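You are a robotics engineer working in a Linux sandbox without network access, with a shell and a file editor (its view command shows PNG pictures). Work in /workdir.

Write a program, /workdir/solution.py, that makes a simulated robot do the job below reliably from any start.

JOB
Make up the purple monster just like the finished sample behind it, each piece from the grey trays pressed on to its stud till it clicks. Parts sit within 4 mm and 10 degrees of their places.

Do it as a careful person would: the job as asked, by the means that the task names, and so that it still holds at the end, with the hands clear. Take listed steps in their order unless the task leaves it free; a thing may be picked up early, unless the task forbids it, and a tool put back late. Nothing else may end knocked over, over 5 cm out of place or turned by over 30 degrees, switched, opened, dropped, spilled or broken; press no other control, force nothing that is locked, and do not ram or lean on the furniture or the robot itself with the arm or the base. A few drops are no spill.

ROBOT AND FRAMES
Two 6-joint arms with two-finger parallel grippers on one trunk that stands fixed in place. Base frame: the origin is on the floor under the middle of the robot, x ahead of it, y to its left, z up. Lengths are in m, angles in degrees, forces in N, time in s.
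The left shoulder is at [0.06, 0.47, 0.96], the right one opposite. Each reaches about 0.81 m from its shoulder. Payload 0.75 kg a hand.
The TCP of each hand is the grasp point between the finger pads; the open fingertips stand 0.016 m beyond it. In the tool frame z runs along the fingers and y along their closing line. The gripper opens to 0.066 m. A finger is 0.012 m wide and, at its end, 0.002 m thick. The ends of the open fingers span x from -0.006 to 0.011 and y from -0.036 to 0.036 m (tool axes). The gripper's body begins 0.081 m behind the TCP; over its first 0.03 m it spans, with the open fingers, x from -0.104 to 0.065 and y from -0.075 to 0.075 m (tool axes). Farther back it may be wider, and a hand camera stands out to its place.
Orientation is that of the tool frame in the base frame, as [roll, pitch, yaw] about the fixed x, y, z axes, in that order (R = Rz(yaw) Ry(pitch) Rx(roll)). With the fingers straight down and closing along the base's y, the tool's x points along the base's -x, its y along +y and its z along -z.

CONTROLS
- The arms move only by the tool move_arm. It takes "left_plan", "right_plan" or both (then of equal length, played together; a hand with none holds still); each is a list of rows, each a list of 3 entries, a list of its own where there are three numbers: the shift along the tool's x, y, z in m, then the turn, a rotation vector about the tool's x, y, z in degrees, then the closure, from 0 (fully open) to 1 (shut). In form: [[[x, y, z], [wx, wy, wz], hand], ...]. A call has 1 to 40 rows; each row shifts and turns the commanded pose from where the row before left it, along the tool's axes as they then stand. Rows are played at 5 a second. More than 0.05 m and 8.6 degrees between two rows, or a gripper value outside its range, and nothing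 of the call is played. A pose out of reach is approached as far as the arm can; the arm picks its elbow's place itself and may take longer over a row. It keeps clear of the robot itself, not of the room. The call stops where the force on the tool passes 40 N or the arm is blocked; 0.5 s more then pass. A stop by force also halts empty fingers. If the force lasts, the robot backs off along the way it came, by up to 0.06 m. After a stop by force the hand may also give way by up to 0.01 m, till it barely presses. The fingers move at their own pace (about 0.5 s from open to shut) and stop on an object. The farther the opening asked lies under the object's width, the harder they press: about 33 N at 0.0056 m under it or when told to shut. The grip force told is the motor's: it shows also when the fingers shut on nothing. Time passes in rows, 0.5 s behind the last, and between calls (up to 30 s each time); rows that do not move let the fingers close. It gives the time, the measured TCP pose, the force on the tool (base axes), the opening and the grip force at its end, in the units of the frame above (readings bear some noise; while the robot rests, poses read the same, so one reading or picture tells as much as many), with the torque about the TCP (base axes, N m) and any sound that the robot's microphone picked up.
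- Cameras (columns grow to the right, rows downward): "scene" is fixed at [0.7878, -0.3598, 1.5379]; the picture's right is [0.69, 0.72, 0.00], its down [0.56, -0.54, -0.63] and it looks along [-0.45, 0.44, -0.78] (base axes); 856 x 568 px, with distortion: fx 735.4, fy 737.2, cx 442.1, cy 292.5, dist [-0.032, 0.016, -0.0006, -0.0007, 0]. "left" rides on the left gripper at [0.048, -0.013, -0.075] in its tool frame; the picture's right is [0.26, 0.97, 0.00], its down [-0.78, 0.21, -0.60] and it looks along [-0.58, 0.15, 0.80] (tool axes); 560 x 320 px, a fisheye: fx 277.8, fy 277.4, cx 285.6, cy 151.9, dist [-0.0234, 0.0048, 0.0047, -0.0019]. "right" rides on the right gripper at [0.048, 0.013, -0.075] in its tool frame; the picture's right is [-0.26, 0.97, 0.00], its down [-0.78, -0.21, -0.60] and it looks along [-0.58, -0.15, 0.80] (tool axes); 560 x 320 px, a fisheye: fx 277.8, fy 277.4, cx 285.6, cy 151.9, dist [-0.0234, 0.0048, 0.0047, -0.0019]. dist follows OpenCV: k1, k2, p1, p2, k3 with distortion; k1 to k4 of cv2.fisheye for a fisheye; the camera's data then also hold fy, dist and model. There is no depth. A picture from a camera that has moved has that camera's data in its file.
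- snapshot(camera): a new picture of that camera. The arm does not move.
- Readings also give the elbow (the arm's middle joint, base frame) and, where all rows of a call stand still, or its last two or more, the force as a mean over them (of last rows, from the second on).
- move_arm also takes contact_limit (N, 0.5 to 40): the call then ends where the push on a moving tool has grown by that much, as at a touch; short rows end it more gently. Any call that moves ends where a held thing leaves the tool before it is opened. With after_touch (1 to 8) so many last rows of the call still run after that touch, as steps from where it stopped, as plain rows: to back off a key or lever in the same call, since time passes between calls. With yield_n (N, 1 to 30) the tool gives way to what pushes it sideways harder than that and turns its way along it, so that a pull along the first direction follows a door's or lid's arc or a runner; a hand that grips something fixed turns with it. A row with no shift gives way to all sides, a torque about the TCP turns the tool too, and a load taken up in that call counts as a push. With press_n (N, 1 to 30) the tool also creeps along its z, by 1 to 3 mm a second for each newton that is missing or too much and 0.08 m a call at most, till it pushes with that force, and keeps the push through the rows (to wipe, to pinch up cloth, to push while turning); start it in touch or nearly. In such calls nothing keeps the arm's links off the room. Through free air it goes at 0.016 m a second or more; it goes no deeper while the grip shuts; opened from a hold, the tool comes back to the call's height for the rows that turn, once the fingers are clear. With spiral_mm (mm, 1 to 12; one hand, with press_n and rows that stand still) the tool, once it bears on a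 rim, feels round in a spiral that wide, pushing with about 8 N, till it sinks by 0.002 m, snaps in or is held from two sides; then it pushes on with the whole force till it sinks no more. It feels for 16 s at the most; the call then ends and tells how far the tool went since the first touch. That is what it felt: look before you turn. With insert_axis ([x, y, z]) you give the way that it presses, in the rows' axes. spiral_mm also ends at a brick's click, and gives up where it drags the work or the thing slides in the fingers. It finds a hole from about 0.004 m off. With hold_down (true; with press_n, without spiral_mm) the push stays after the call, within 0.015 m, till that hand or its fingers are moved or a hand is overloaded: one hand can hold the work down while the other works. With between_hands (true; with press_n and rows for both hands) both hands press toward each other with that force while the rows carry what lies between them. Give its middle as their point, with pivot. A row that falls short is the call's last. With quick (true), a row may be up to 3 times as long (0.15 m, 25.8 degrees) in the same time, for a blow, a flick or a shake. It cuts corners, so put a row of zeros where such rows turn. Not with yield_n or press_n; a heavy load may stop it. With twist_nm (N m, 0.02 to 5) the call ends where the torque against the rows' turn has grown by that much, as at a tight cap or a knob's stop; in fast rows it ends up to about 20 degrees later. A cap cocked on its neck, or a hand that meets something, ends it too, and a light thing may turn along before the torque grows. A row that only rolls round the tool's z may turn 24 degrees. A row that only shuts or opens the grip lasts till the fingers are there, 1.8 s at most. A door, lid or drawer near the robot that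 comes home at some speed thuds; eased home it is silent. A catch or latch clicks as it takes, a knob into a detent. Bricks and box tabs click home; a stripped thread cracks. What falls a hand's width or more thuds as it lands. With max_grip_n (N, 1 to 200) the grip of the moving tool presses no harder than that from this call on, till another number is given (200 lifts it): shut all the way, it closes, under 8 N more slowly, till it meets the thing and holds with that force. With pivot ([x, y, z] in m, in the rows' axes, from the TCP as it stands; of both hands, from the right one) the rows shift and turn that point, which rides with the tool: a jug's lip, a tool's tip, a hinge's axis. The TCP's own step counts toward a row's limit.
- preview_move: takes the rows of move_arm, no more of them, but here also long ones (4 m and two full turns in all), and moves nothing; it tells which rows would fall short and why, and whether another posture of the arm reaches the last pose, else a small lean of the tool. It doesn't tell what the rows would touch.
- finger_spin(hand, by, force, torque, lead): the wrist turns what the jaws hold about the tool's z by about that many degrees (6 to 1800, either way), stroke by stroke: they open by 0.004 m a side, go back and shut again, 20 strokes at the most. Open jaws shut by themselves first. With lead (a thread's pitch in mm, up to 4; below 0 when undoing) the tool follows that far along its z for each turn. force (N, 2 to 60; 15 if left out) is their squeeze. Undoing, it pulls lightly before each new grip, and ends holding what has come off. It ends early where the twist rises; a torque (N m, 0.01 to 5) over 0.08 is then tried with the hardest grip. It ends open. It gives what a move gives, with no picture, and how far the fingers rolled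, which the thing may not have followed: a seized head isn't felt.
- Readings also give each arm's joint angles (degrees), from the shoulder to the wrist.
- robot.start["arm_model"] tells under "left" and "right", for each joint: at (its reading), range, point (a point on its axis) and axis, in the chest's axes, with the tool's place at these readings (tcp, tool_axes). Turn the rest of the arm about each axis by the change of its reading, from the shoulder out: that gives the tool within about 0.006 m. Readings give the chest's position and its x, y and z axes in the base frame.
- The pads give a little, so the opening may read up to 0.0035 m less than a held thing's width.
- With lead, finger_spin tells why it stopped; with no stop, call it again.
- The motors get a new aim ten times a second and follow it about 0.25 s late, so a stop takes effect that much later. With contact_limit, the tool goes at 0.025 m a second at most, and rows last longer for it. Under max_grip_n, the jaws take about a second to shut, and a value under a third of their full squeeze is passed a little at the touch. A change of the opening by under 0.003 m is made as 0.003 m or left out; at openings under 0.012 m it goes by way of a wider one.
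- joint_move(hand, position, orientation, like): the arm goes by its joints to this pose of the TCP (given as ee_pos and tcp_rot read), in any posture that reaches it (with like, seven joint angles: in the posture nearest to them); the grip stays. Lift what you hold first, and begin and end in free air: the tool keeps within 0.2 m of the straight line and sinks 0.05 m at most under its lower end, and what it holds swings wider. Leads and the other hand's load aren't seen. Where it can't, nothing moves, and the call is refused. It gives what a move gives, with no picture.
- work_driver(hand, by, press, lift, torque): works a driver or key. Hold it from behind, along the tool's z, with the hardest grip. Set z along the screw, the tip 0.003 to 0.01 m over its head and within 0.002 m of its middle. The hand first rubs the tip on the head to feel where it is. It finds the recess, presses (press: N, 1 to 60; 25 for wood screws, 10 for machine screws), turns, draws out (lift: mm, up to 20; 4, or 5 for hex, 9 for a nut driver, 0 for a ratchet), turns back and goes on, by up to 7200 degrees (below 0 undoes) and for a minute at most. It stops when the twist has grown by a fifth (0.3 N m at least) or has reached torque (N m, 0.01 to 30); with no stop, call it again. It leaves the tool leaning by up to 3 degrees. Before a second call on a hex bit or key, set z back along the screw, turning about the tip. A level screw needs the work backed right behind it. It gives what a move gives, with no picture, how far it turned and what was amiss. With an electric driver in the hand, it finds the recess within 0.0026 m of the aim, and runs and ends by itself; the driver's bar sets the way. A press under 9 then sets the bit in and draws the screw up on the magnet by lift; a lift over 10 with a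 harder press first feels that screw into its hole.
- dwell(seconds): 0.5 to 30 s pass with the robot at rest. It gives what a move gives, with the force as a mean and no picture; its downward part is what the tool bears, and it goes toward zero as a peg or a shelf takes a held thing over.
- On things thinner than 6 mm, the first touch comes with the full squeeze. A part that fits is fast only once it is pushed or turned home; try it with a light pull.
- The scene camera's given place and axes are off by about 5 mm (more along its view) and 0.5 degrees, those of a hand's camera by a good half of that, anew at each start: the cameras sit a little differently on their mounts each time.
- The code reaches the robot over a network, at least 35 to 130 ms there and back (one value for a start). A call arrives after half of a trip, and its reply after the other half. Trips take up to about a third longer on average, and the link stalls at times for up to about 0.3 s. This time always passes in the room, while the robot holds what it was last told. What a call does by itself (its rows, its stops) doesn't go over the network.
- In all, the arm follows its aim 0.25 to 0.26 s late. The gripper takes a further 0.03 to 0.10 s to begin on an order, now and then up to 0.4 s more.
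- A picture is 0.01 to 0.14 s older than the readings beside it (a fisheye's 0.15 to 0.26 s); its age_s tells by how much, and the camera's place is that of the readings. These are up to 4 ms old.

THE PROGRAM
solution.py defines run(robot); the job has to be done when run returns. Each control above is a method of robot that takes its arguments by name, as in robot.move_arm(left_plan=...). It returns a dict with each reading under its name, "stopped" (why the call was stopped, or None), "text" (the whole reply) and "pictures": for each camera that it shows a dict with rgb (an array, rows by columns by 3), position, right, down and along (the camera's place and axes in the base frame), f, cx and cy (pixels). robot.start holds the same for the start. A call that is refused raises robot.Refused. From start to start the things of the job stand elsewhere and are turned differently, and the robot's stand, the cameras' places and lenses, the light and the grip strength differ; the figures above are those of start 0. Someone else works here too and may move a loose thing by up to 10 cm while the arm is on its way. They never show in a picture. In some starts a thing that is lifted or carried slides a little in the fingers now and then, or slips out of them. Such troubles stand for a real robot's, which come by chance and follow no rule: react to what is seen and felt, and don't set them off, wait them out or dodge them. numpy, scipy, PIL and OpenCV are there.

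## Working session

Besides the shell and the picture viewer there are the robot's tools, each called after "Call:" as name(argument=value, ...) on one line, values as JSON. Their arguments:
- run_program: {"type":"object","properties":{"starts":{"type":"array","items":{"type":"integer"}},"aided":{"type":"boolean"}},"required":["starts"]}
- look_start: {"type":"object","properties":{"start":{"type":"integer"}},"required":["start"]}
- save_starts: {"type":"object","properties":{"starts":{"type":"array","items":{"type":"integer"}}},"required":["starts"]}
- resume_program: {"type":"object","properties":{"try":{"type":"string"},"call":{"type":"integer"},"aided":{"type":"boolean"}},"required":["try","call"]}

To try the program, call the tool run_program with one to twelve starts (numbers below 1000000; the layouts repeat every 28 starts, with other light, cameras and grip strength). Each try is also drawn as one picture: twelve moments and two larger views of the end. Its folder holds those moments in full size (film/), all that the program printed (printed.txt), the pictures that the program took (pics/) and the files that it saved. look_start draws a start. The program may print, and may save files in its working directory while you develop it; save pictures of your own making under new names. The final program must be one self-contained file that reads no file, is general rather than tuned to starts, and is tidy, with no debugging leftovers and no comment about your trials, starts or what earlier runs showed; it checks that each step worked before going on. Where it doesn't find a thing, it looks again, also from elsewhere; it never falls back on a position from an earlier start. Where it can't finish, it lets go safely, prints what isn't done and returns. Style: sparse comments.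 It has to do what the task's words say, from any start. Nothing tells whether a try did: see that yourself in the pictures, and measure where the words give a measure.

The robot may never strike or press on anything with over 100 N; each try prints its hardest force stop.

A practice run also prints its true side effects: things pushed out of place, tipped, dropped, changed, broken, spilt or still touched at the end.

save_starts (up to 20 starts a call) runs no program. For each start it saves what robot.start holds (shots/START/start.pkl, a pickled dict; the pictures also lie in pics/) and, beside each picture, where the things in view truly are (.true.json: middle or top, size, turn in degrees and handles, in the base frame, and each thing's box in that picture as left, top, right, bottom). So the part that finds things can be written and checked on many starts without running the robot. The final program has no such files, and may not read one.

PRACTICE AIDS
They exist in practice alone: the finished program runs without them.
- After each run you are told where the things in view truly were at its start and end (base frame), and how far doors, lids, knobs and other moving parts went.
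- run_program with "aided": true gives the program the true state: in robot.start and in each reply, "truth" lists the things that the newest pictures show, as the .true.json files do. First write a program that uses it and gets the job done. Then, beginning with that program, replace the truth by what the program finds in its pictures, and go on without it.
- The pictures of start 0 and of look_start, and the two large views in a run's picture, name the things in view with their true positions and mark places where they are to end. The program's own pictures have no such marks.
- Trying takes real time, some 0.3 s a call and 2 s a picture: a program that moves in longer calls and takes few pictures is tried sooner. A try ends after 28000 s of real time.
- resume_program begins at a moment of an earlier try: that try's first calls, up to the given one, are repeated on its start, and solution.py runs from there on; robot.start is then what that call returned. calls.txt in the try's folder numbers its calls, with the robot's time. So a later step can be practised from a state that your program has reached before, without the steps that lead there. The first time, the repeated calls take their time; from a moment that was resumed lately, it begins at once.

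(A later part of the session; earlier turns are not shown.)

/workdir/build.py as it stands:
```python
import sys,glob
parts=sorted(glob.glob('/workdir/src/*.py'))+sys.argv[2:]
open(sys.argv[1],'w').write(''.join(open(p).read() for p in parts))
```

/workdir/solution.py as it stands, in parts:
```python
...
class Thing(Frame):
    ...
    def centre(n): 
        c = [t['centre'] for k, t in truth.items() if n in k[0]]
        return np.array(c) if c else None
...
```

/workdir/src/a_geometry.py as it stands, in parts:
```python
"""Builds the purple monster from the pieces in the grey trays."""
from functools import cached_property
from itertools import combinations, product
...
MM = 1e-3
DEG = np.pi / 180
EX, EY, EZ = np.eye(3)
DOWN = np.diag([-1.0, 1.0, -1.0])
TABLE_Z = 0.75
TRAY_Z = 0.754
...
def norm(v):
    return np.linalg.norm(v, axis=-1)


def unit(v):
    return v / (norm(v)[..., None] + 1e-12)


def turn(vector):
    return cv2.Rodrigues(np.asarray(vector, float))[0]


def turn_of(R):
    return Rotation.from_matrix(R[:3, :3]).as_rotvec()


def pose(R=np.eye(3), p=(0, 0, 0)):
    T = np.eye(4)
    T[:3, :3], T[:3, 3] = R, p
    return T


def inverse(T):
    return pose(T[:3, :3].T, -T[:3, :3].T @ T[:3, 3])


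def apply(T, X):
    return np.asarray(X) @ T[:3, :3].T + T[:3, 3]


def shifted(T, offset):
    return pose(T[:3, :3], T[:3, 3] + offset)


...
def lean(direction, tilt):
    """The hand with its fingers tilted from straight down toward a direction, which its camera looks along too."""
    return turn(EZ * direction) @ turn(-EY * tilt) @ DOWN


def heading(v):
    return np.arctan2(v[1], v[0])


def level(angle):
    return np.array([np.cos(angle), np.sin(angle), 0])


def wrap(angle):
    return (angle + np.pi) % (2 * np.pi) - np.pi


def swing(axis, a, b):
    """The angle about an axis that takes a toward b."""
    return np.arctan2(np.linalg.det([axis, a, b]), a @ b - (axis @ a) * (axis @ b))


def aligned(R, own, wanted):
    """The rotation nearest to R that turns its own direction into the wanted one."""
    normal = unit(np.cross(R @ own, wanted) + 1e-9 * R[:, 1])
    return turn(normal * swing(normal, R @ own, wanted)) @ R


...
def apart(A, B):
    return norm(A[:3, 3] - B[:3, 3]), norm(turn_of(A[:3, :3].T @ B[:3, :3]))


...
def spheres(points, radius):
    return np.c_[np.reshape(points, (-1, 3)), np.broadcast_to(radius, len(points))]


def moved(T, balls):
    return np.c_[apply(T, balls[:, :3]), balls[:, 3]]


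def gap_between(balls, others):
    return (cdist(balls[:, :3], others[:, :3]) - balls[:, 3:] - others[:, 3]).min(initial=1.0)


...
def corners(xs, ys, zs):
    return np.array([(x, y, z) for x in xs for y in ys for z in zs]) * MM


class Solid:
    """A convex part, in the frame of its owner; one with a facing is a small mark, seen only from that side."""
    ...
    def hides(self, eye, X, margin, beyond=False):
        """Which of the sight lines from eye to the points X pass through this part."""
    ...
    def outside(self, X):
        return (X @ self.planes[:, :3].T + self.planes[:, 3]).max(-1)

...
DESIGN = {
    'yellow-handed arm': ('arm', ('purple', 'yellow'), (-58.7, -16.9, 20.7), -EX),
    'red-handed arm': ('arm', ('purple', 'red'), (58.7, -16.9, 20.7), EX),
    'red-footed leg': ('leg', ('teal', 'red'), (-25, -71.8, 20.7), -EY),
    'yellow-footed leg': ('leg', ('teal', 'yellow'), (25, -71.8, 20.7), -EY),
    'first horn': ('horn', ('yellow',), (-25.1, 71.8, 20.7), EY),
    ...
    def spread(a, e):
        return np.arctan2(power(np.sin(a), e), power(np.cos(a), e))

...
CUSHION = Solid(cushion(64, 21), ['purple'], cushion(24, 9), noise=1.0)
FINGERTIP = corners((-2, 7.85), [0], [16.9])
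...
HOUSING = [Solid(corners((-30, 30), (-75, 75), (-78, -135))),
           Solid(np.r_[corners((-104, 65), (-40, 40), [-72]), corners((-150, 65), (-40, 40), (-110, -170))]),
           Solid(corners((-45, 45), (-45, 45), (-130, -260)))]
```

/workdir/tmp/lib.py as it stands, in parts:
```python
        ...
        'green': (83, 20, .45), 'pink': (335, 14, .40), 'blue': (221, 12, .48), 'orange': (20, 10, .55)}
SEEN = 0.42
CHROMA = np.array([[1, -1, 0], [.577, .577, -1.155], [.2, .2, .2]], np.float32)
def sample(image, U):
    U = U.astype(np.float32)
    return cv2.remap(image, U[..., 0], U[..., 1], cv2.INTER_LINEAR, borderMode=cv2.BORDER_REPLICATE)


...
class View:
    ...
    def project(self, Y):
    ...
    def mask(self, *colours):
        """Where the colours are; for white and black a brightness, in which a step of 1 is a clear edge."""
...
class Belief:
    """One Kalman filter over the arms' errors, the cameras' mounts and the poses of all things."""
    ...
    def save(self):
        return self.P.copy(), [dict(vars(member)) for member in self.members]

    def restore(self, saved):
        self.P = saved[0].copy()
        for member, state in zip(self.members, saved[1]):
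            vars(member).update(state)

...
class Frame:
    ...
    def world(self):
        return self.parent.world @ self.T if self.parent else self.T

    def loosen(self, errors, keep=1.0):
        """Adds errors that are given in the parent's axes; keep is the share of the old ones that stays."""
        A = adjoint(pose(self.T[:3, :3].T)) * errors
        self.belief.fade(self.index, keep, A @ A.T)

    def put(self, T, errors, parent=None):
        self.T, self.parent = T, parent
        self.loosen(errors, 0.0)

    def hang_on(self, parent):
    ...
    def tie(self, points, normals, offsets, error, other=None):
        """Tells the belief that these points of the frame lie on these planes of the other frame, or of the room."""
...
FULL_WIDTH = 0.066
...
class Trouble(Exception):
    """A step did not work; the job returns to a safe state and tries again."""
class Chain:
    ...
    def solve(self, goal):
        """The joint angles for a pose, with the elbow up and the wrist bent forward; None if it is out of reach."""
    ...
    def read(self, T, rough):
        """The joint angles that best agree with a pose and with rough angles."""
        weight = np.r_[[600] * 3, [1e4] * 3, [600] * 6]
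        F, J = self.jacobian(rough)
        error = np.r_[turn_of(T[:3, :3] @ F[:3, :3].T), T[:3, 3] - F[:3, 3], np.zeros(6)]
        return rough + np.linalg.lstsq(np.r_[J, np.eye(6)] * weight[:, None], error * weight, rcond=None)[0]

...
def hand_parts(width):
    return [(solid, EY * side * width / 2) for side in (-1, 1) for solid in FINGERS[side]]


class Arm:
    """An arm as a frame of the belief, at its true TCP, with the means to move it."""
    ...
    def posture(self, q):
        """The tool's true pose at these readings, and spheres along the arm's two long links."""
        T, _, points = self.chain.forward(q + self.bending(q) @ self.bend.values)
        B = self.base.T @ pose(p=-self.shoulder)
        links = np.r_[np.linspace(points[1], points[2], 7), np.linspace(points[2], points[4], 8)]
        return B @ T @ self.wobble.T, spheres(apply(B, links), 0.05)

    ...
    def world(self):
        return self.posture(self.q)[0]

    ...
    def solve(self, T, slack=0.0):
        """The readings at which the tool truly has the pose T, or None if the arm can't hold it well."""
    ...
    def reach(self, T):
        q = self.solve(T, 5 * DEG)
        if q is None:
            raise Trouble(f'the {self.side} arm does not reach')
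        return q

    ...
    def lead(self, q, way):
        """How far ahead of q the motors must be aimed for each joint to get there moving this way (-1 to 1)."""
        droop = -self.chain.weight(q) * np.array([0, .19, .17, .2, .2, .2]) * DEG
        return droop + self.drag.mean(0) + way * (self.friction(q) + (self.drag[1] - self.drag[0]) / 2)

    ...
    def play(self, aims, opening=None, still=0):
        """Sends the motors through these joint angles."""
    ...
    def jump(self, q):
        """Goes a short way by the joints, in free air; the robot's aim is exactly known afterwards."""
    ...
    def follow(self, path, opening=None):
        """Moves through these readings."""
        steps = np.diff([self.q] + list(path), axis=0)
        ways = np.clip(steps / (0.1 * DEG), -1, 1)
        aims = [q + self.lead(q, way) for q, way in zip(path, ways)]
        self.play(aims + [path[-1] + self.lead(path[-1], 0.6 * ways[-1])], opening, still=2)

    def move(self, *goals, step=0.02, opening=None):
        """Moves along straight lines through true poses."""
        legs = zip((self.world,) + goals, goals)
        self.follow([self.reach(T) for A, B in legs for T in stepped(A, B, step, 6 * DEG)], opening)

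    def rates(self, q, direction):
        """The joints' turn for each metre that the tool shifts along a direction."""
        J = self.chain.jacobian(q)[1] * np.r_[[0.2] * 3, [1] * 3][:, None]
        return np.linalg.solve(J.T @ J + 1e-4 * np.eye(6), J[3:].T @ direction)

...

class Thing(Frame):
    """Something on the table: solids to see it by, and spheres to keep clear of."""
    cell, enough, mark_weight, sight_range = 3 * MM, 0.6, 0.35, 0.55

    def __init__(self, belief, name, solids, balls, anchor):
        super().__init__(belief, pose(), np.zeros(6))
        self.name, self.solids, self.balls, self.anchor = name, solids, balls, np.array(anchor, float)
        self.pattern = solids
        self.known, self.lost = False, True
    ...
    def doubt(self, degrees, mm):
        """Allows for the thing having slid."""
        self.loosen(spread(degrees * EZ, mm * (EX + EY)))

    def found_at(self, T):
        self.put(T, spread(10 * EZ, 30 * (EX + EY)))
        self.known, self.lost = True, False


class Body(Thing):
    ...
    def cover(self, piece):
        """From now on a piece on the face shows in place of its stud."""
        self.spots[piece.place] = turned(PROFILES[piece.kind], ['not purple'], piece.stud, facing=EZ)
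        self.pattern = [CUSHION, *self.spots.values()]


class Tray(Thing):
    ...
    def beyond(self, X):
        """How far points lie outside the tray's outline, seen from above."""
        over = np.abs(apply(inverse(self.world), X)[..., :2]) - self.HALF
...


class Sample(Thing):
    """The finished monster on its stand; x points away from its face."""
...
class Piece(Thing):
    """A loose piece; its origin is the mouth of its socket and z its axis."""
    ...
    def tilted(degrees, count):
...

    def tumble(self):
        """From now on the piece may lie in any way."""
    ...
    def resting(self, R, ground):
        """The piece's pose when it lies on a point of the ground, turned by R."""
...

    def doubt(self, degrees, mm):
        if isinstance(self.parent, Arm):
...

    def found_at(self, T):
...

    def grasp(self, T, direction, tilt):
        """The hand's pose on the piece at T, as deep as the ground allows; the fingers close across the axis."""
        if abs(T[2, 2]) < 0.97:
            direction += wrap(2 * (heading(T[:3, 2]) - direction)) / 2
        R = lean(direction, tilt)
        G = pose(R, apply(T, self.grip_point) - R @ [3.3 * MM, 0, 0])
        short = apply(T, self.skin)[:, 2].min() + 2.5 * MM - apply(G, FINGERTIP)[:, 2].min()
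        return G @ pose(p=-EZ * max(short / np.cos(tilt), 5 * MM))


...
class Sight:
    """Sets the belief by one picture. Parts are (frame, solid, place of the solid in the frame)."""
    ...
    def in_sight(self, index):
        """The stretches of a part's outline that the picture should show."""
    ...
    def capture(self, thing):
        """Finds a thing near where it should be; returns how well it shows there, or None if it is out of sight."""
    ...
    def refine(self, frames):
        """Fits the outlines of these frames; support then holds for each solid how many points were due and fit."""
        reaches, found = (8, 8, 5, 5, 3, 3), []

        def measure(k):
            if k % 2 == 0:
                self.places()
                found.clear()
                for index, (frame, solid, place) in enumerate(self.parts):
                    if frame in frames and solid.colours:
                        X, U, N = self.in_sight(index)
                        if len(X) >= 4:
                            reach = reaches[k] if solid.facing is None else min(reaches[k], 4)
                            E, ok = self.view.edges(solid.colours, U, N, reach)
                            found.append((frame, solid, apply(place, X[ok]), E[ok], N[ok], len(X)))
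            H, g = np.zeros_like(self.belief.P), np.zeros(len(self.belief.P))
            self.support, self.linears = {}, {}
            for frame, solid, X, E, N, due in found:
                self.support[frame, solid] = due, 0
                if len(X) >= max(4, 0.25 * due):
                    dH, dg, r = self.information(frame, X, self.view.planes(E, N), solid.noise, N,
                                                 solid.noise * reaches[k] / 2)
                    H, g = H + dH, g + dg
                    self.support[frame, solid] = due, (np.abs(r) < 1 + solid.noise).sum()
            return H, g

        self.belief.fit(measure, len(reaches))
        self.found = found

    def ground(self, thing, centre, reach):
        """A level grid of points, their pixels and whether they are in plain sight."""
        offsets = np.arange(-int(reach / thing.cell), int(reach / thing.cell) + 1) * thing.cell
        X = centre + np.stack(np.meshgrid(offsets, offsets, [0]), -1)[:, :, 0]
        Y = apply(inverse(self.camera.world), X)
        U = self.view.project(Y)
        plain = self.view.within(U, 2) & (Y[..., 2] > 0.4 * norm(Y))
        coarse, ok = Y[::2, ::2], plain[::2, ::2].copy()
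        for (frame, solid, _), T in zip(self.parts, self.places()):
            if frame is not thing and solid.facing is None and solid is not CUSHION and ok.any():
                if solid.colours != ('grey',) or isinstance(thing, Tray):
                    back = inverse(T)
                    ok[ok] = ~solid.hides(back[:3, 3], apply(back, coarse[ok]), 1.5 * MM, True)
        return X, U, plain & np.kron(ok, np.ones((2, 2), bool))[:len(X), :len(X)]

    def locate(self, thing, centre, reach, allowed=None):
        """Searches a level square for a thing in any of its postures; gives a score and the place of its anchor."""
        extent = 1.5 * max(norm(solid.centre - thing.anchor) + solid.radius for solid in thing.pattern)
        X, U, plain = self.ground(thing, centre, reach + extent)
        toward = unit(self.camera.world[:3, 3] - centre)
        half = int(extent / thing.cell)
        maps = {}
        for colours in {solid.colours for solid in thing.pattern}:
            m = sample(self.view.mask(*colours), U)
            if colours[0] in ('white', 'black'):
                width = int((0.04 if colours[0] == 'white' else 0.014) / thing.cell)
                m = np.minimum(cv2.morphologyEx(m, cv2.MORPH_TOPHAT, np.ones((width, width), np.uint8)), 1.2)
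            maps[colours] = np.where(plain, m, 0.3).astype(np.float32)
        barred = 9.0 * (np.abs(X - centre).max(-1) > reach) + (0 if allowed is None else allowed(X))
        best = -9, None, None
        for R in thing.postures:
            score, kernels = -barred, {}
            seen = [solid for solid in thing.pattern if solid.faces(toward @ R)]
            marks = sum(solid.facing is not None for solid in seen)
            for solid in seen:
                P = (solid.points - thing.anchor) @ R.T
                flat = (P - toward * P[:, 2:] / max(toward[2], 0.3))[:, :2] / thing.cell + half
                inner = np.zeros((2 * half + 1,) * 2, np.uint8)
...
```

```bash
cd /workdir && python - <<'E'
p='src/e_things.py'; s=open(p).read()
a=s.index("        R = lean(direction, tilt)\n        G = pose")
s=s[:a]+"        return pinch(apply(T, self.grip_point), apply(T, self.skin)[:, 2].min() + 2.5 * MM, direction, tilt)\n"
s=s.replace('''class Thing(Frame):''','''def pinch(point, floor, direction, tilt):
    """The hand's pose with a point between its fingers, which reach down to a floor at most."""
    R = lean(direction, tilt)
    G = pose(R, point - R @ [3.3 * MM, 0, 0])
    return G @ pose(p=-EZ * max((floor - apply(G, FINGERTIP)[:, 2].min()) / np.cos(tilt), 5 * MM))


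class Thing(Frame):''')
open(p,'w').write(s)
p='src/f_sight.py'; s=open(p).read()
s=s.replace('''            if frame is not thing and solid.facing is None and solid is not CUSHION and ok.any():
                if solid.colours != ('grey',) or isinstance(thing, Tray):
                    back = inverse(T)
                    ok[ok] = ~solid.hides(back[:3, 3], apply(back, coarse[ok]), 1.5 * MM, True)''','''            if solid.facing is None and ok.any() and (solid.colours != ('grey',) or isinstance(thing, Tray)):
                back = inverse(T)
                ok[ok] = ~solid.hides(back[:3, 3], apply(back, coarse[ok]), 1.5 * MM, solid is not CUSHION)''')
s=s.replace('''        self.found = found
''','''        self.found = found

    def agreement(self, thing):
        """The shares of a thing's main outlines and of its marks that fit, where enough of them was due."""
        shares = []
        for mark in (False, True):
            counts = [n for (frame, solid), n in self.support.items()
                      if frame is thing and mark == (solid.facing is not None)]
            due, fit = np.sum(counts + [(0, 0)], 0)
            shares += [fit / due] * bool(due >= (40 if isinstance(thing, Body) else 10))
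        return shares
''')
s=s.replace("barred = 9.0 * (np.abs(X - centre).max(-1) > reach) + (0 if allowed is None else allowed(X))","barred = 9.0 * (np.abs(X - centre).max(-1) > reach) + penalty(X)")
s=s.replace("def locate(self, thing, centre, reach, allowed=None):","def locate(self, thing, centre, reach, penalty):")
s=s.replace("best = -9, None, None","best = -np.inf, None, None")
open(p,'w').write(s)
E
cat > src/g_world.py <<'E'


# ---------------------------------------------------------------- world

BODY_TOP = 0.0428


class World:
    """What the robot knows of the table, kept up to date by the hands' cameras."""

    def __init__(self, robot):
        self.belief = Belief()
        self.arms = self.left, self.right = [Arm(robot, self.belief, side) for side in ('left', 'right')]
        self.left.other, self.right.other = self.right, self.left
        self.body, self.sample = Body(self.belief), Sample(self.belief)
        self.trays = [Tray(self.belief), Tray(self.belief)]
        self.pieces = [Piece(self.belief, name) for name in DESIGN]
        self.things = [self.body, self.sample] + self.trays + self.pieces
        self.field, self.backdrop = None, np.zeros((0, 4))
        self.seen = set()

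    def fence(self):
        """The table is known to be there, and free of other things, between the trays and the body."""
        outline = np.concatenate([apply(thing.world, thing.solids[0].points) for thing in self.trays + [self.body]])
        ring = outline[ConvexHull(outline[:, :2]).vertices] * [1, 1, 0]
        self.field = Solid(np.r_[ring, ring + 2 * EZ])
        X = corners(range(0, 900, 3), range(-700, 900, 25), [1000 * TABLE_Z]).reshape(300, -1, 3)
        inside = self.field.outside(X) < 0
        far = np.where(inside, X[..., 0], 0).max(0)
        edge = np.c_[far, X[0, :, 1:]][far > 0]
        rows = (0.055, 0.025, 0.025), (0.11, 0.025, 0.045), (0.27, 0.1, 0.1)
        self.backdrop = np.concatenate([spheres(edge + [back, 0, up], radius) for back, up, radius in rows])

    def ground(self, X):
        on_tray = np.any([tray.known and tray.beyond(X) < 0 for tray in self.trays], 0)
        return np.where(on_tray, TRAY_Z, TABLE_Z)

    def obstacles(self, *without):
        """Spheres of all that stands on the table, but for these things and what they bear."""
        things = [t for t in self.things if t.known and t not in without and t.parent not in self.arms + list(without)]
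        return np.concatenate([self.backdrop] + [moved(thing.world, thing.balls) for thing in things])

    def sight(self, arm, view):
        parts = [(thing, solid, pose()) for thing in self.things if not thing.missing for solid in thing.solids]
        parts += [(hand, solid, pose(p=offset)) for hand in self.arms for solid, offset in hand_parts(hand.width)]
        return Sight(view, arm.camera, parts + [(arm.other, solid, pose()) for solid in HOUSING])

    def check_load(self, arm):
        piece = arm.load
        if isinstance(piece, Piece) and arm.width < piece.width - 6 * MM:
            piece.hang_on(None)
            piece.tumble()
            piece.lost, arm.load = True, None
            raise Trouble(f'the {piece.name} slipped out')

    def look(self, arm, *needed):
        """Takes a picture and goes by it; the needed things have to be about where they were."""
        self.check_load(arm)
        view = arm.look()
        self.sight(arm, view).refine([arm])
        before = [thing.world for thing in needed]
        for thing in self.things:
            thing.doubt(0.15, 0.2)
        self.settle(arm, view, self.things)
        for thing in self.things:
            if thing.known and thing.lost:
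                self.spot(arm, view, thing, thing.middle, 0.13)
        for thing, T in zip(needed, before):
            if thing.missing or np.any(np.greater(apart(T, thing.world), (0.02, 25 * DEG))):
                raise Trouble(f'the {thing.name} is not where it was')
        return view

    def settle(self, arm, view, things):
        """Fits these things to a picture; loose ones that it does not show where they should be are lost."""
        sight, lens = self.sight(arm, view), arm.camera.world[:3, 3]
        things = [thing for thing in things if not thing.missing and norm(thing.middle - lens) < thing.sight_range]
        saved = self.belief.save()
        scores = {thing: sight.capture(thing) for thing in things}
        sight.refine([arm] + [t for t in things if scores[t] is not None or t.parent or t is self.body])
        shares = {thing: sight.agreement(thing) for thing in things}
        self.seen = {thing for thing in things if shares[thing] and max(shares[thing]) > 0.4}
        judge = {thing: min if thing is self.body else max for thing in things}
        wrong = [t for t in things if not t.parent and shares[t] and judge[t](shares[t]) < 0.25]
        if wrong:
            self.belief.restore(saved)
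            for thing in wrong:
                thing.lost = True
            self.settle(arm, view, things)
        return scores, shares, sight

    def spot(self, arm, view, thing, centre, reach):
        """Searches a picture for a missing thing around a point; tells whether it was found."""
        def unlikely(X):
            cost = 0.5 * norm((X - centre)[..., :2]) * thing.known
            if isinstance(thing, Piece):
                cost += (self.ground(X) < TRAY_Z) * (0.05 if self.field else 9)
                cost += 0.12 * (self.field.outside(X) > 0.03) if self.field else 0
            return cost + sum(9.0 * (norm((X - p)[..., :2]) < 0.012) for p in thing.false_places)

        def off_body(X):
            return 9.0 * np.any(np.abs(apply(inverse(self.body.world), X)[..., :2]) > [0.055, 0.07], -1)

        sight, lens = self.sight(arm, view), arm.camera.world[:3, 3]
        if norm((centre - lens)[:2]) > thing.sight_range + reach - 0.1:
            return False
        levels = [(TRAY_Z if isinstance(thing, Piece) else TABLE_Z, unlikely)]
        if isinstance(thing, Piece) and thing.tumbled and not self.body.missing:
            levels.append((TABLE_Z + BODY_TOP, off_body))
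        best = thing.enough, None
        for floor, penalty in levels:
            point = sight.locate(thing, np.r_[centre[:2], floor + thing.height(thing.postures[0])], reach, penalty)[2]
            score, R, point = sight.locate(thing, point, 6 * thing.cell, penalty)
            if score > best[0]:
                height = (self.ground(point) if floor == TRAY_Z else floor) + thing.height(R)
                point = lens + (point - lens) * (height - lens[2]) / (point[2] - lens[2])
                best = score, pose(R, point - R @ thing.anchor)
        if best[1] is not None:
            saved = self.belief.save()
            thing.found_at(best[1])
            self.settle(arm, view, [thing])
            if thing not in self.seen:
                self.belief.restore(saved)
        return not thing.lost

    def read_sample(self, arm, view):
        """Gives pieces that differ only in colour the places that they have on the sample."""
        def shows(place, piece):
            point = apply(inverse(arm.camera.world) @ self.sample.world, self.sample.parts[place][-1].centre)
            return sample(view.mask(piece.colours[-1]), view.project(point) + NEARBY).mean()

        for a, b in combinations(self.pieces, 2):
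            if a.kind == b.kind and a.colours != b.colours:
                if shows(a.place, b) + shows(b.place, a) > shows(a.place, a) + shows(b.place, b) + 0.4:
                    a.place, b.place = b.place, a.place

    def misfit(self, piece):
        """Where a piece's socket is in the frame of its stud."""
        return (inverse(self.body.world @ piece.stud) @ piece.world)[:3, 3]
E
sed -i 's/^SEEN = 0.42/SEEN = 0.42\nNEARBY = np.mgrid[-2:3, -2:3].T/' src/b_vision.py
cat > src/h_plan.py <<'E'


# ---------------------------------------------------------------- planning

NO_WAY = np.inf, None
TILTS = np.array([0, 10, 20, -15, 30, 37, -30, 45, 52, -45]) * DEG
TIP_CORNER = FINGERTIP[1]


def backed(T, distance):
    """The pose drawn back between straight up and along the fingers."""
    return shifted(T, distance * unit(EZ - T[:3, 2]))


def before_stud(T, axis):
    return backed(shifted(T, 0.02 * axis), 0.05 - 0.025 * abs(axis[2]))


def over(value, limit, scale):
    return (max(value - limit, 0) / scale) ** 2


def strain(q):
    _, _, elbow, forearm, pitch, roll = np.degrees(q)
    return over(45, elbow, 18) + over(abs(forearm), 0, 90) + over(25, pitch, 15) + (roll / 170) ** 4


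def slant(T):
    return over(np.arccos(np.clip(-T[2, 2], -1, 1)), 0, 25 * DEG) * (2 if T[2, 0] > 0 else 1)


def crowding(gap, wanted=8 * MM):
    return over(wanted, gap, 3 * MM) if gap > -2 * MM else np.inf


class Room:
    """What one arm has to keep clear of, with its fingers open so far and its load."""

    def __init__(self, arm, width, *balls, load=None):
        self.arm, self.balls, self.load = arm, np.concatenate(balls), load
        fingers = [(solid, offset, 0 if solid.colours else 4 * MM) for solid, offset in hand_parts(width)]
        self.parts = fingers + [(solid, np.zeros(3), 5 * MM) for solid in HOUSING]

    def clearance(self, q):
        T, links = self.arm.posture(q)
        balls = moved(inverse(T), self.balls)
        gaps = [gap_between(links, self.balls[self.balls[:, 2] + self.balls[:, 3] > links[:, 2].min() - 0.09])]
        for solid, offset, margin in self.parts:
            gaps.append((solid.outside(balls[:, :3] - offset) - balls[:, 3]).min(initial=1.0) - margin)
            gaps.append(apply(T, solid.points + offset)[:, 2].min() - TABLE_Z + 6 * MM - 3 * margin)
        if self.load is not None:
            gaps.append(gap_between(self.load, balls))
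        return min(gaps)

    def cost(self, poses, wanted=8 * MM):
        worst = 0
        for T in poses:
            q = self.arm.solve(T)
            if q is None:
                return np.inf
            worst = max(worst, strain(q) + crowding(self.clearance(q), wanted))
        return worst

    def choose(self, options, bound=np.inf, wanted=8 * MM):
        """The cheapest of options (cost so far, poses that the hand passes, what to return)."""
        best = bound, None
        for cost, poses, label in sorted(options, key=lambda option: option[0]):
            if cost + 0.03 >= best[0]:
                break
            cost += self.cost(poses, wanted)
            if cost < best[0]:
                best = cost, label
        return NO_WAY if best[1] is None else best


class Planner(World):
    """Chooses views, grasps, places and ways."""

    def way_to(self, arm, goal, width):
        """Readings along a free way to a pose."""
        load = moved(arm.load.T, arm.load.balls) if arm.load else None
        room = Room(arm, width, self.obstacles(), arm.other.balls(arm.other.q, arm.other.width), load=load)
        start, end = arm.world, arm.reach(goal)
        wanted = min(0.015, room.clearance(arm.q), room.clearance(end)) - 1 * MM
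        best = min(wanted, 0) - 3 * MM, None
        for pull, height in product((0, 0.05, 0.12, 0.2), (0, 0.09, 0.13, 0.19, 0.28)):
            vias = [shifted(T, EZ * max(TABLE_Z + height - T[2, 3], 0) - pull * level(heading(T[:3, 3] - arm.shoulder)))
                    for T in (start, goal)]
            stops = [arm.q] + [arm.solve(T, 5 * DEG) for T in vias] + [end]
            if any(q is None for q in stops):
                continue
            path = []
            for a, b in zip(stops, stops[1:]):
                count = int(np.max(np.abs(b - a) / DEG / [2.5, 3, 4, 6, 6, 7]) + 0.9)
                path += list(np.linspace(a, b, count + 1)[1:]) + [b]
            gap = 1.0
            for q in path:
                gap = min(gap, room.clearance(q))
                if gap <= best[0]:
                    break
            else:
                best = gap, path
            if best[0] >= wanted:
                break
        if best[1] is None:
            raise Trouble(f'no free way for the {arm.side} arm')
        return best[1]

    def viewpoint(self, arm, point, distance, askew):
        lens = arm.camera.T[:3, 3]
        line = unit(np.array([-0.25 if arm.load else -0.35, -6 * lens[1], 0.93]))
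        options = []
        for tilt, spin in product(range(0, 61, 10), range(-90, 91, 15)):
            R = lean(heading(point - arm.shoulder) + spin * DEG, tilt * DEG)
            T = pose(R, point - R @ (lens + distance * line))
            options.append(((tilt / 30) ** 2 + ((spin - askew) / 25) ** 2, [T], T))
        return Room(arm, FULL_WIDTH, self.obstacles()).choose(options, wanted=0.025)[1]

    def grasps(self, arm, piece, T):
        """For each way in which the piece at T can sit in the hand: cost, direction and tilt of the best grasp."""
        room = Room(arm, piece.width + 12 * MM, self.obstacles(piece))
        if abs(T[2, 2]) < 0.97:
            groups = heading(T[:3, 2]) + np.array([[0], [np.pi]])
        else:
            groups = [heading(T[:3, 3] - arm.shoulder) + wrap(np.arange(18) * 20 * DEG)]
        found = []
        for tilt, directions in product(TILTS, groups):
            poses = [piece.grasp(T, direction, tilt) for direction in directions]
            cost, direction = room.choose([(slant(G) + 0.1 * abs(d - directions[0]), (G, backed(G, 0.06)), d)
                                           for d, G in zip(directions, poses)])
            if direction is not None:
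                found.append((cost, direction, tilt))
        return sorted(found)

    def placing(self, arm, piece, held, rest=None, bound=np.inf):
        """The best pose of the hand to bring a held piece on to its stud, or to rest at a pose."""
        if rest is None:
            target, balls = self.body.world @ piece.stud, [moved(self.body.world, self.body.core)]
            balls += [self.obstacles(self.body, piece)] + [moved(p.world, p.balls) for p in self.pieces if p.fixed]
            if not piece.on_top and (arm is self.right or held[0, 2] > 0):
                return NO_WAY
        else:
            target, balls = rest, [self.obstacles(piece)]
        axis, options = target[:3, 2], []
        first = aligned(lean(heading(target[:3, 3] - arm.shoulder), 0), held[:3, 2], axis)
        if abs(axis[2]) < 0.9:
            first = turn(axis * swing(axis, first[:, 2], -EZ)) @ first
        for spin in wrap(np.arange(24) * 15 * DEG):
            R = turn(axis * spin) @ first
            T = pose(R, target[:3, 3] - R @ held[:3, 3])
            if R[2, 2] < -0.5 and abs(R[2, 1]) < 0.3:
                options.append((slant(T) + 0.1 * abs(spin), (T, before_stud(T, axis * (rest is None))), T))
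        return Room(arm, piece.width + 8 * MM, *balls).choose(options, bound)

    def carry(self, arm, piece, T, grasps, rest=None, bound=np.inf):
        """The cheapest of these grasps for taking the piece from T to its stud, or to rest."""
        best = bound, None
        for cost, *grasp in grasps:
            if cost < best[0]:
                cost += self.placing(arm, piece, inverse(piece.grasp(T, *grasp)) @ T, rest, best[0] - cost)[0]
                best = min(best, (cost, grasp), key=lambda option: option[0])
        return NO_WAY if best[1] is None else best

    def free_spots(self, arm, piece):
        """A few free places for a piece that both this arm and the left one reach, with their costs."""
        X = corners(range(150, 700, 15), range(-450, 750, 15), [1000 * TRAY_Z])
        X = X[self.field.outside(X) < -0.03]
        X[:, 2] = self.ground(X)
        balls = self.obstacles(piece)
        gaps = (cdist(X + 0.01 * EZ, balls[:, :3]) - balls[:, 3]).min(1) - piece.anchor[2]
        costs = np.array([over(0.035, gap, 0.012) + 1.5 * (x[2] < TRAY_Z) + 2 * norm(x - piece.middle)
                          + sum(over(norm((x - a.shoulder)[:2]), 0.53, 0.06) for a in (arm, self.left))
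                          for x, gap in zip(X, gaps)]) + 99 * (gaps < 0.012)
        spots = []
        while len(spots) < 3 and costs.min() < 99:
            spots.append((costs.min() / 3, X[costs.argmin()]))
            costs[norm(X - spots[-1][1]) < 0.025] = 99
        return spots

    def rests(self, arm, piece):
        """Poses to set a piece down in, with their costs: as it goes on, or else turned half way there."""
        lying = [(0 if not piece.on_top else 12, R) for R in piece.tilted(90, 8)]
        postures = [(0, np.eye(3))] + lying if piece.on_top else lying
        return sorted(((cost + more, piece.resting(R, X)) for cost, X in self.free_spots(arm, piece)
                       for more, R in postures), key=lambda rest: rest[0])

    def stopover(self, arm, piece, bring, bound=np.inf):
        """The best rest from which the left hand goes on; bring(rest, bound) gives a cost and a way to get there."""
        best = bound, None
        for cost, rest in self.rests(arm, piece):
            more, way = bring(rest, best[0] - cost)
            if way is not None:
                grasps = self.grasps(self.left, piece, rest)
                cost += more + min(self.carry(self.left, piece, rest, grasps)[0], 25)
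                best = min(best, (cost, way), key=lambda option: option[0])
        return NO_WAY if best[1] is None else best

    def route(self, piece):
        """Which hand takes the piece and how, and whether it can put it straight on."""
        T = piece.world
        grasps = {arm: self.grasps(arm, piece, T) for arm in self.arms}
        routes = [(*self.carry(arm, piece, T, grasps[arm]), arm, True) for arm in self.arms]
        for arm in self.arms:
            bound = min(route[0] for route in routes) - 2.5
            if bound > 0 and grasps[arm]:
                cost, grasp = self.stopover(arm, piece, partial(self.carry, arm, piece, T, grasps[arm]), bound)
                routes.append((cost + 2.5, grasp, arm, False))
        _, grasp, arm, direct = min(routes, key=lambda route: route[0])
        if grasp is None:
            raise Trouble(f'no hand can take the {piece.name}')
        return arm, grasp, direct

    def holding(self, piece, W, left_poses):
        """How the right hand best presses the body down at W while the left pushes a piece on: cost and pose."""
        arm, stud, options = self.right, piece.stud, []
        balls = [self.left.balls(q, piece.width + 8 * MM) for q in map(self.left.solve, left_poses) if q is not None]
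        pins = np.array([spot.centre for spot in self.body.spots.values()])
        for point in corners(range(-36, 37, 12), range(-48, 49, 12), [1000 * BODY_TOP]):
            aside, _, along = apply(inverse(stud), point)[[1, 0, 2]]
            if norm(pins - point).min() > 0.015 and abs(aside) < 0.03 and along < -0.045:
                X = apply(W, point)
                for tilt, spin in product((30, 38, 45, 52, 58), (0, -20, 20)):
                    R = lean(heading(X - arm.shoulder) + spin * DEG, tilt * DEG)
                    T = pose(R, X - R @ TIP_CORNER)
                    cost = (aside / 0.02) ** 2 + over(tilt, 30, 20) + (spin / 50) ** 2
                    options.append((cost, (T, backed(T, 0.04)), T))
        return Room(arm, 0, self.obstacles(self.body), self.outline(W, self.body.core), *balls).choose(options)

    def outline(self, W, balls):
        """These spheres of the body and those of the pieces on it, were it to lie at W."""
        return moved(W, np.concatenate([balls] + [moved(p.stud, p.balls) for p in self.pieces if p.fixed]))

    def station_cost(self, pieces, W):
        """How well two hands can put these pieces on with the body at W."""
        room = Room(self.left, pieces[0].width + 8 * MM, self.obstacles(self.body), self.outline(W, self.body.core))
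        worst = 0
        for piece in pieces:
            S = W @ piece.stud
            T = piece.grasp(S, heading(S[:3, 2]), 0)
            poses = T, before_stud(T, S[:3, 2])
            cost = room.cost(poses)
            worst = max(worst, cost + (self.holding(piece, W, poses)[0] if cost < np.inf else 0))
        return worst

    def station(self, pieces):
        """Where the body should lie for these pieces of one side; None if it lies well enough."""
        def rough_cost(W):
            side = abs(wrap(heading(W[:3, :3] @ axis) - 90 * DEG))
            return (crowding(gap_between(moved(W, balls), standing), 0.01) + over(side, 15 * DEG, 30 * DEG)
                    + over(self.field.outside(W[:3, 3]), -0.06, 0.008)
                    + over(norm((W[:3, 3] - self.right.shoulder)[:2]), 0.68, 0.06))

        now, axis, standing = self.body.world, pieces[0].stud[:3, 2], self.obstacles(self.body)
        coming = [moved(p.stud @ pose(p=gap * EZ), p.balls) for p in pieces for gap in (0, 0.012)]
        balls = self.outline(pose(), np.concatenate([self.body.balls] + coming))
        places = corners(range(200, 650, 10), range(-200, 600, 10), [1000 * TABLE_Z])
        places = places[(self.field.outside(places) < -0.04) & np.all([t.beyond(places) > 0.06 for t in self.trays], 0)]
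        options = []
        for facing in range(30, 151, 15):
            poses = [pose(turn(EZ * (facing * DEG - heading(axis))), X) for X in places]
            options += sorted(((rough_cost(W) + 3 * apart(W, now)[0], W) for W in poses), key=lambda o: o[0])[:4:3]
        best = rough_cost(now) - 2.5, None
        best = best[0] + (self.station_cost(pieces, now) if best[0] < 30 else np.inf), None
        for cost, W in sorted(options, key=lambda option: option[0])[:8]:
            if cost + 0.5 < best[0]:
                best = min(best, (cost + self.station_cost(pieces, W), W), key=lambda option: option[0])
        if best[0] == np.inf:
            raise Trouble('there is no room to work on the body')
        return best[1]

    def track(self, goal):
        """Poses of the body along the freest way to a goal: it slides to a place, turns there and slides on."""
        def line(a, b):
            return list(np.linspace(a, b, int(np.max(np.abs(b - a) / [0.01, 0.01, 5 * DEG])) + 2)[1:])

        def cost(path):
            gaps = [gap_between(moved(W, balls), standing) for W in path]
            return sum(0.03 + 0.1 * over(6 * MM, gap, 2.5 * MM) + over(-2 * MM, gap, 1 * MM) for gap in gaps)

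        now, standing, balls = self.body.world, self.obstacles(self.body), self.outline(pose(), self.body.balls)
        first = heading(now[:3, 0])
        spin = wrap(heading(goal[:3, 0]) - first)
        X = goal[:3, 3] + corners(range(-60, 61, 10), range(-100, 101, 10), [20])
        X = X[self.field.outside(X) < -0.035]
        roomy = X[np.argsort(norm(X - goal[:3, 3]) / 8 - (cdist(X, standing[:, :3]) - standing[:, 3]).min(1))[:3]]
        paths = []
        for last in (first + spin, first + spin - np.sign(spin) * 2 * np.pi):
            a, b = np.r_[now[:2, 3], first], np.r_[goal[:2, 3], last]
            for via in [now[:2, 3], goal[:2, 3], *roomy[:, :2]]:
                c, d = np.r_[via, first], np.r_[via, last]
                paths += [line(a, c) + line(c, d) + line(d, b), line(a, c) + line(c, b)]
        return min(([pose(turn(EZ * yaw), [x, y, TABLE_Z]) for x, y, yaw in path] for path in paths), key=cost)

    def handle(self, path):
        """How the left hand best takes the body by a pin of its face, in the body's frame, and how far it gets."""
        arm, now = self.left, self.body.world
        room, best = Room(arm, 0.02, self.obstacles(self.body)), (np.inf, None, 0)
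        free = [p.stud[:3, 3] for p in self.pieces if p.on_top and not p.fixed]
        if not free:
            raise Trouble('the body has no pin left to move it by')
        pin = min(free, key=norm)
        on_body = Room(arm, 0.02, self.obstacles(self.body), self.outline(now, np.zeros((0, 4))))
        for tilt, direction in product((0, 12, 24), np.arange(18) * 20):
            held = pinch(pin + EZ * 5 * MM, pin[2] + 1.5 * MM, direction * DEG, tilt * DEG)
            cost, done = on_body.cost([now @ held, backed(now @ held, 0.035)]), 0
            q = arm.solve(now @ held)
            for k in [*range(0, len(path) - 1, 3), len(path) - 1] if cost + tilt / 12 < best[0] else []:
                more, before, q = room.cost([path[k] @ held]), q, arm.solve(path[k] @ held)
                if more > 12 or np.abs(q - before).max() > 1:
                    break
                cost, done = max(cost, more), k + 1
            cost += tilt / 12 + (8 + 20 * (1 - done / len(path))) * (done < len(path))
            if done and cost < best[0]:
                best = cost, held, done
        if best[1] is None:
            raise Trouble('the body cannot be taken hold of')
        return best[1:]
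E
sed -i 's/^from functools import cached_property/from functools import cached_property, partial/' src/a_geometry.py
cat > src/i_job.py <<'E'


# ---------------------------------------------------------------- the job

# Each push aims the socket this far from home (mm) and leans on it with this force (N).
PUSHES = (3, 0), (1, 3), (0, 6), (0, 9), (0, 12), (0, 15), (0, 18), (0, 22), (0, 26)
# Where the socket is aimed in turn, along the line of sight and across it (mm).
AIMS = (0, 0), (0, 0), (1.8, 0), (-1.8, 0), (0, 1.8), (0, -1.8)
HOLD_FORCE = 20


class Job(Planner):
    def __init__(self, robot):
        super().__init__(robot)
        self.held_down = None

    def travel(self, arm, goal, opening=None):
        if not arm.in_step:
            arm.jump(arm.q)
        opening = None if arm.load else opening
        path = self.way_to(arm, goal, max(arm.width, opening or 0))
        arm.follow(path, opening)
        if np.abs(arm.q - path[-1]).max() > 2.5 * DEG:
            arm.jump(path[-1])

    def park(self, arm):
        if not arm.parked:
            x = self.field.centre[0] - 0.07 if self.field else 0.26
            self.travel(arm, pose(DOWN, [x, 0.58 if arm is self.left else -0.45, 0.94 if self.field else 1.02]))
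            arm.parked = True

    def view(self, arm, point, distance, askew=0):
        """Looks at a point from a distance; gives the picture, or None if the arm can't get there."""
        T = self.viewpoint(arm, point, distance, askew)
        if T is not None:
            self.park(arm.other)
            self.travel(arm, T, FULL_WIDTH)
            return self.look(arm)
        return None

    def nearer(self, point):
        return min(self.arms, key=lambda arm: norm(point - arm.shoulder) + 0.1 * bool(arm.load))

    def scan(self, things, centre, reach, distance, offsets):
        """Looks around a point till these things are found, or the views are used up."""
        for offset in offsets:
            if any(thing.lost for thing in things):
                point = np.r_[centre[:2] + offset, TABLE_Z + 0.01]
                arm = self.nearer(point)
                view = self.view(arm, point, distance, -np.degrees(heading(point - arm.shoulder)))
                for thing in things:
                    if view and thing.lost:
                        self.spot(arm, view, thing, point, reach)

    def survey(self):
        """Finds the body, the sample and the trays, and learns how the arms and their cameras truly stand."""
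        left, body = self.left, self.body
        self.park(self.right)
        for x, y in product((0.28, 0.2), (0.22, 0.1, 0.34, -0.02, 0.46)):
            if body.lost or self.sample.lost:
                self.travel(left, pose(DOWN, [x, y, 1.1]), FULL_WIDTH)
                view = self.look(left)
                if not body.lost or self.spot(left, view, body, np.array([x + 0.17, y, TABLE_Z]), 0.3):
                    if self.sample.lost and self.spot(left, view, self.sample, body.middle + 0.16 * EX, 0.17):
                        self.read_sample(left, view)
        if body.lost or self.sample.lost:
            raise Trouble('the body or the sample was not found')
        views = {left: ((0.28, -45), (0.22, 0), (0.28, 45)), self.right: ((0.3, 0), (0.21, 15))}
        loose = sorted(self.pieces, key=lambda piece: piece.kind == 'big eye')
        for arm, tray, side in zip(self.arms, self.trays, (1, -1)):
            for distance, askew in views[arm]:
                self.view(arm, body.middle, distance, askew)
            for offset in (0.32, 0.22, 0.42, 0.52):
                if tray.lost:
                    self.scan([tray], body.middle + [-0.04, side * offset, 0], 0.2, 0.42, [(0, 0)])
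            if tray.lost:
                raise Trouble('a tray was not found')
            self.scan(loose, tray.middle, 0.15, 0.34, [(0, 0)])
        for tray in self.trays[::-1]:
            self.scan(loose, tray.middle, 0.17, 0.3, [(0, 0.06), (0, -0.06)])
        self.fence()

    def find(self, thing):
        """Looks for a missing thing where it last was, then around there, then all over the table."""
        around = [(0, 0)] + [0.11 * level(a)[:2] for a in np.arange(6) * 60 * DEG]
        distance = 0.24 if isinstance(thing, Piece) else 0.36
        if thing.known:
            self.scan([thing], thing.middle, 0.15, distance, around)
        everywhere = [(x, y) for x in (0, 0.13, -0.08) for y in np.arange(-0.48, 0.5, 0.16)]
        self.scan([thing], self.field.centre, 0.17, distance + 0.06, everywhere)
        if thing.lost:
            raise Trouble(f'the {thing.name} was not found')

    def take_hold(self, arm, thing, grasp, opening, widths):
        """Comes down on a thing, looking as it goes, and shuts the fingers; grasp() gives the hand's pose."""
        self.park(arm.other)
        self.travel(arm, backed(grasp(), 0.055 if isinstance(thing, Piece) else 0.035), opening)
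        self.look(arm, thing)
        arm.move(backed(grasp(), 0.022))
        self.look(arm, thing)
        G = grasp()
        arm.move(backed(G, 0.006), step=0.01)
        if arm.arrive(G, G[:3, 3] - backed(G, 1)[:3, 3], tolerance=1.2 * MM, tries=3) < 4 * MM:
            arm.play([], 0, still=3)
            if widths[0] < arm.width < widths[1]:
                thing.hang_on(arm)
                arm.load = thing
                return
            arm.play([], opening, still=3)
        thing.doubt(10, 5)
        raise Trouble(f'the fingers missed the {thing.name}')

    def let_go(self, arm, parent=None):
        """Eases off, opens a little and draws back."""
        thing = arm.load
        arm.play([arm.q + arm.lead(arm.q, 0)], still=1)
        thing.hang_on(parent)
        arm.load = None
        if thing is self.body:
            W = thing.world
            thing.put(pose(turn(EZ * heading(W[:3, 0])), [*W[:2, 3], TABLE_Z]), spread(6 * EZ, 3 * (EX + EY)))
        else:
            thing.loosen(spread(2, 1))
        arm.play([], arm.width + 10 * MM, still=3)
        arm.wobble.loosen(spread(0.3, 0.7))
        arm.move(backed(arm.world, 0.045), step=0.012)

    def pick(self, arm, piece, grasp):
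        widths = piece.width - 4.5 * MM, piece.width + 1.5 * MM
        self.take_hold(arm, piece, lambda: piece.grasp(piece.world, *grasp), piece.width + 13 * MM, widths)
        piece.loosen(spread(np.array([3, 1, 3]), np.array([0.4, 2, 0.4])))
        piece.tie(np.array([np.zeros(3), 2 * piece.anchor]), [EY, EY], 0, 0.15 * MM, arm)
        arm.move(backed(arm.world, 0.04), step=0.012)
        self.look(arm)

    def set_down(self, arm, piece):
        T = self.stopover(arm, piece, partial(self.placing, arm, piece, piece.T))[1]
        if T is None:
            raise Trouble(f'there is no place for the {piece.name}')
        rest = T @ piece.T
        self.park(arm.other)
        self.travel(arm, backed(T, 0.035))
        self.look(arm)
        R = aligned(T[:3, :3], piece.T[:3, 2], rest[:3, 2])
        T = pose(R, rest[:3, 3] - R @ piece.T[:3, 3])
        arm.move(shifted(T, 0.006 * EZ), step=0.01)
        arm.arrive(shifted(T, -1 * MM * EZ), -EZ, tolerance=3 * MM, tries=2)
        self.let_go(arm)
        self.look(arm)

    def present(self, piece):
        """Slides and turns the body, by a pin of its face, till the piece's side lies handy."""
        side = [p for p in self.pieces if not p.fixed and p.stud[:3, 2] @ piece.stud[:3, 2] > 0.9]
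        for _ in range(5):
            goal = self.station(side)
            if goal is None:
                return
            path = self.track(goal)
            held, count = self.handle(path)
            self.take_hold(self.left, self.body, lambda: self.body.world @ held, 0.02, (3 * MM, 8 * MM))
            held = inverse(self.body.T)
            self.left.move(*[shifted(W @ held, 1 * MM * EZ) for W in path[:count]], step=0.015)
            self.let_go(self.left)
            self.look(self.left)
            if self.body.lost:
                self.find(self.body)
        raise Trouble('the body does not come to lie right')

    def hold_down(self, piece, left_poses):
        """Presses the body on the table with the right hand's shut fingertips."""
        arm, body = self.right, self.body
        T = self.holding(piece, body.world, left_poses)[1]
        if T is None:
            raise Trouble('the right hand cannot hold the body')
        held = inverse(body.world) @ T
        self.travel(arm, backed(T, 0.04), 0.016)
        self.look(arm, body)
        arm.move(shifted(body.world @ held, 0.012 * EZ), step=0.01, opening=0)
        arm.arrive(shifted(body.world @ held, 0.004 * EZ), -EZ, TIP_CORNER, tolerance=1.5 * MM, tries=2)
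        self.held_down = arm.aim
        touch, give = arm.aim + arm.rates(arm.q, -EZ) * 0.005, arm.give(-EZ, TIP_CORNER)
        arm.creep([touch + give * force for force in np.linspace(0, HOLD_FORCE, 9)])
        body.doubt(1, 1)
        if apply(arm.world, TIP_CORNER)[2] < TABLE_Z + BODY_TOP - 0.015:
            raise Trouble('the right hand missed the body')

    def release(self):
        arm, aim, self.held_down = self.right, self.held_down, None
        if aim is not None:
            arm.play(np.linspace(arm.aim, aim, 5)[1:], still=1)
            arm.move(backed(arm.world, 0.04))
            self.body.doubt(1, 1)

    def push(self, arm, piece):
        """Pushes harder step by step; tells whether the piece clicked home."""
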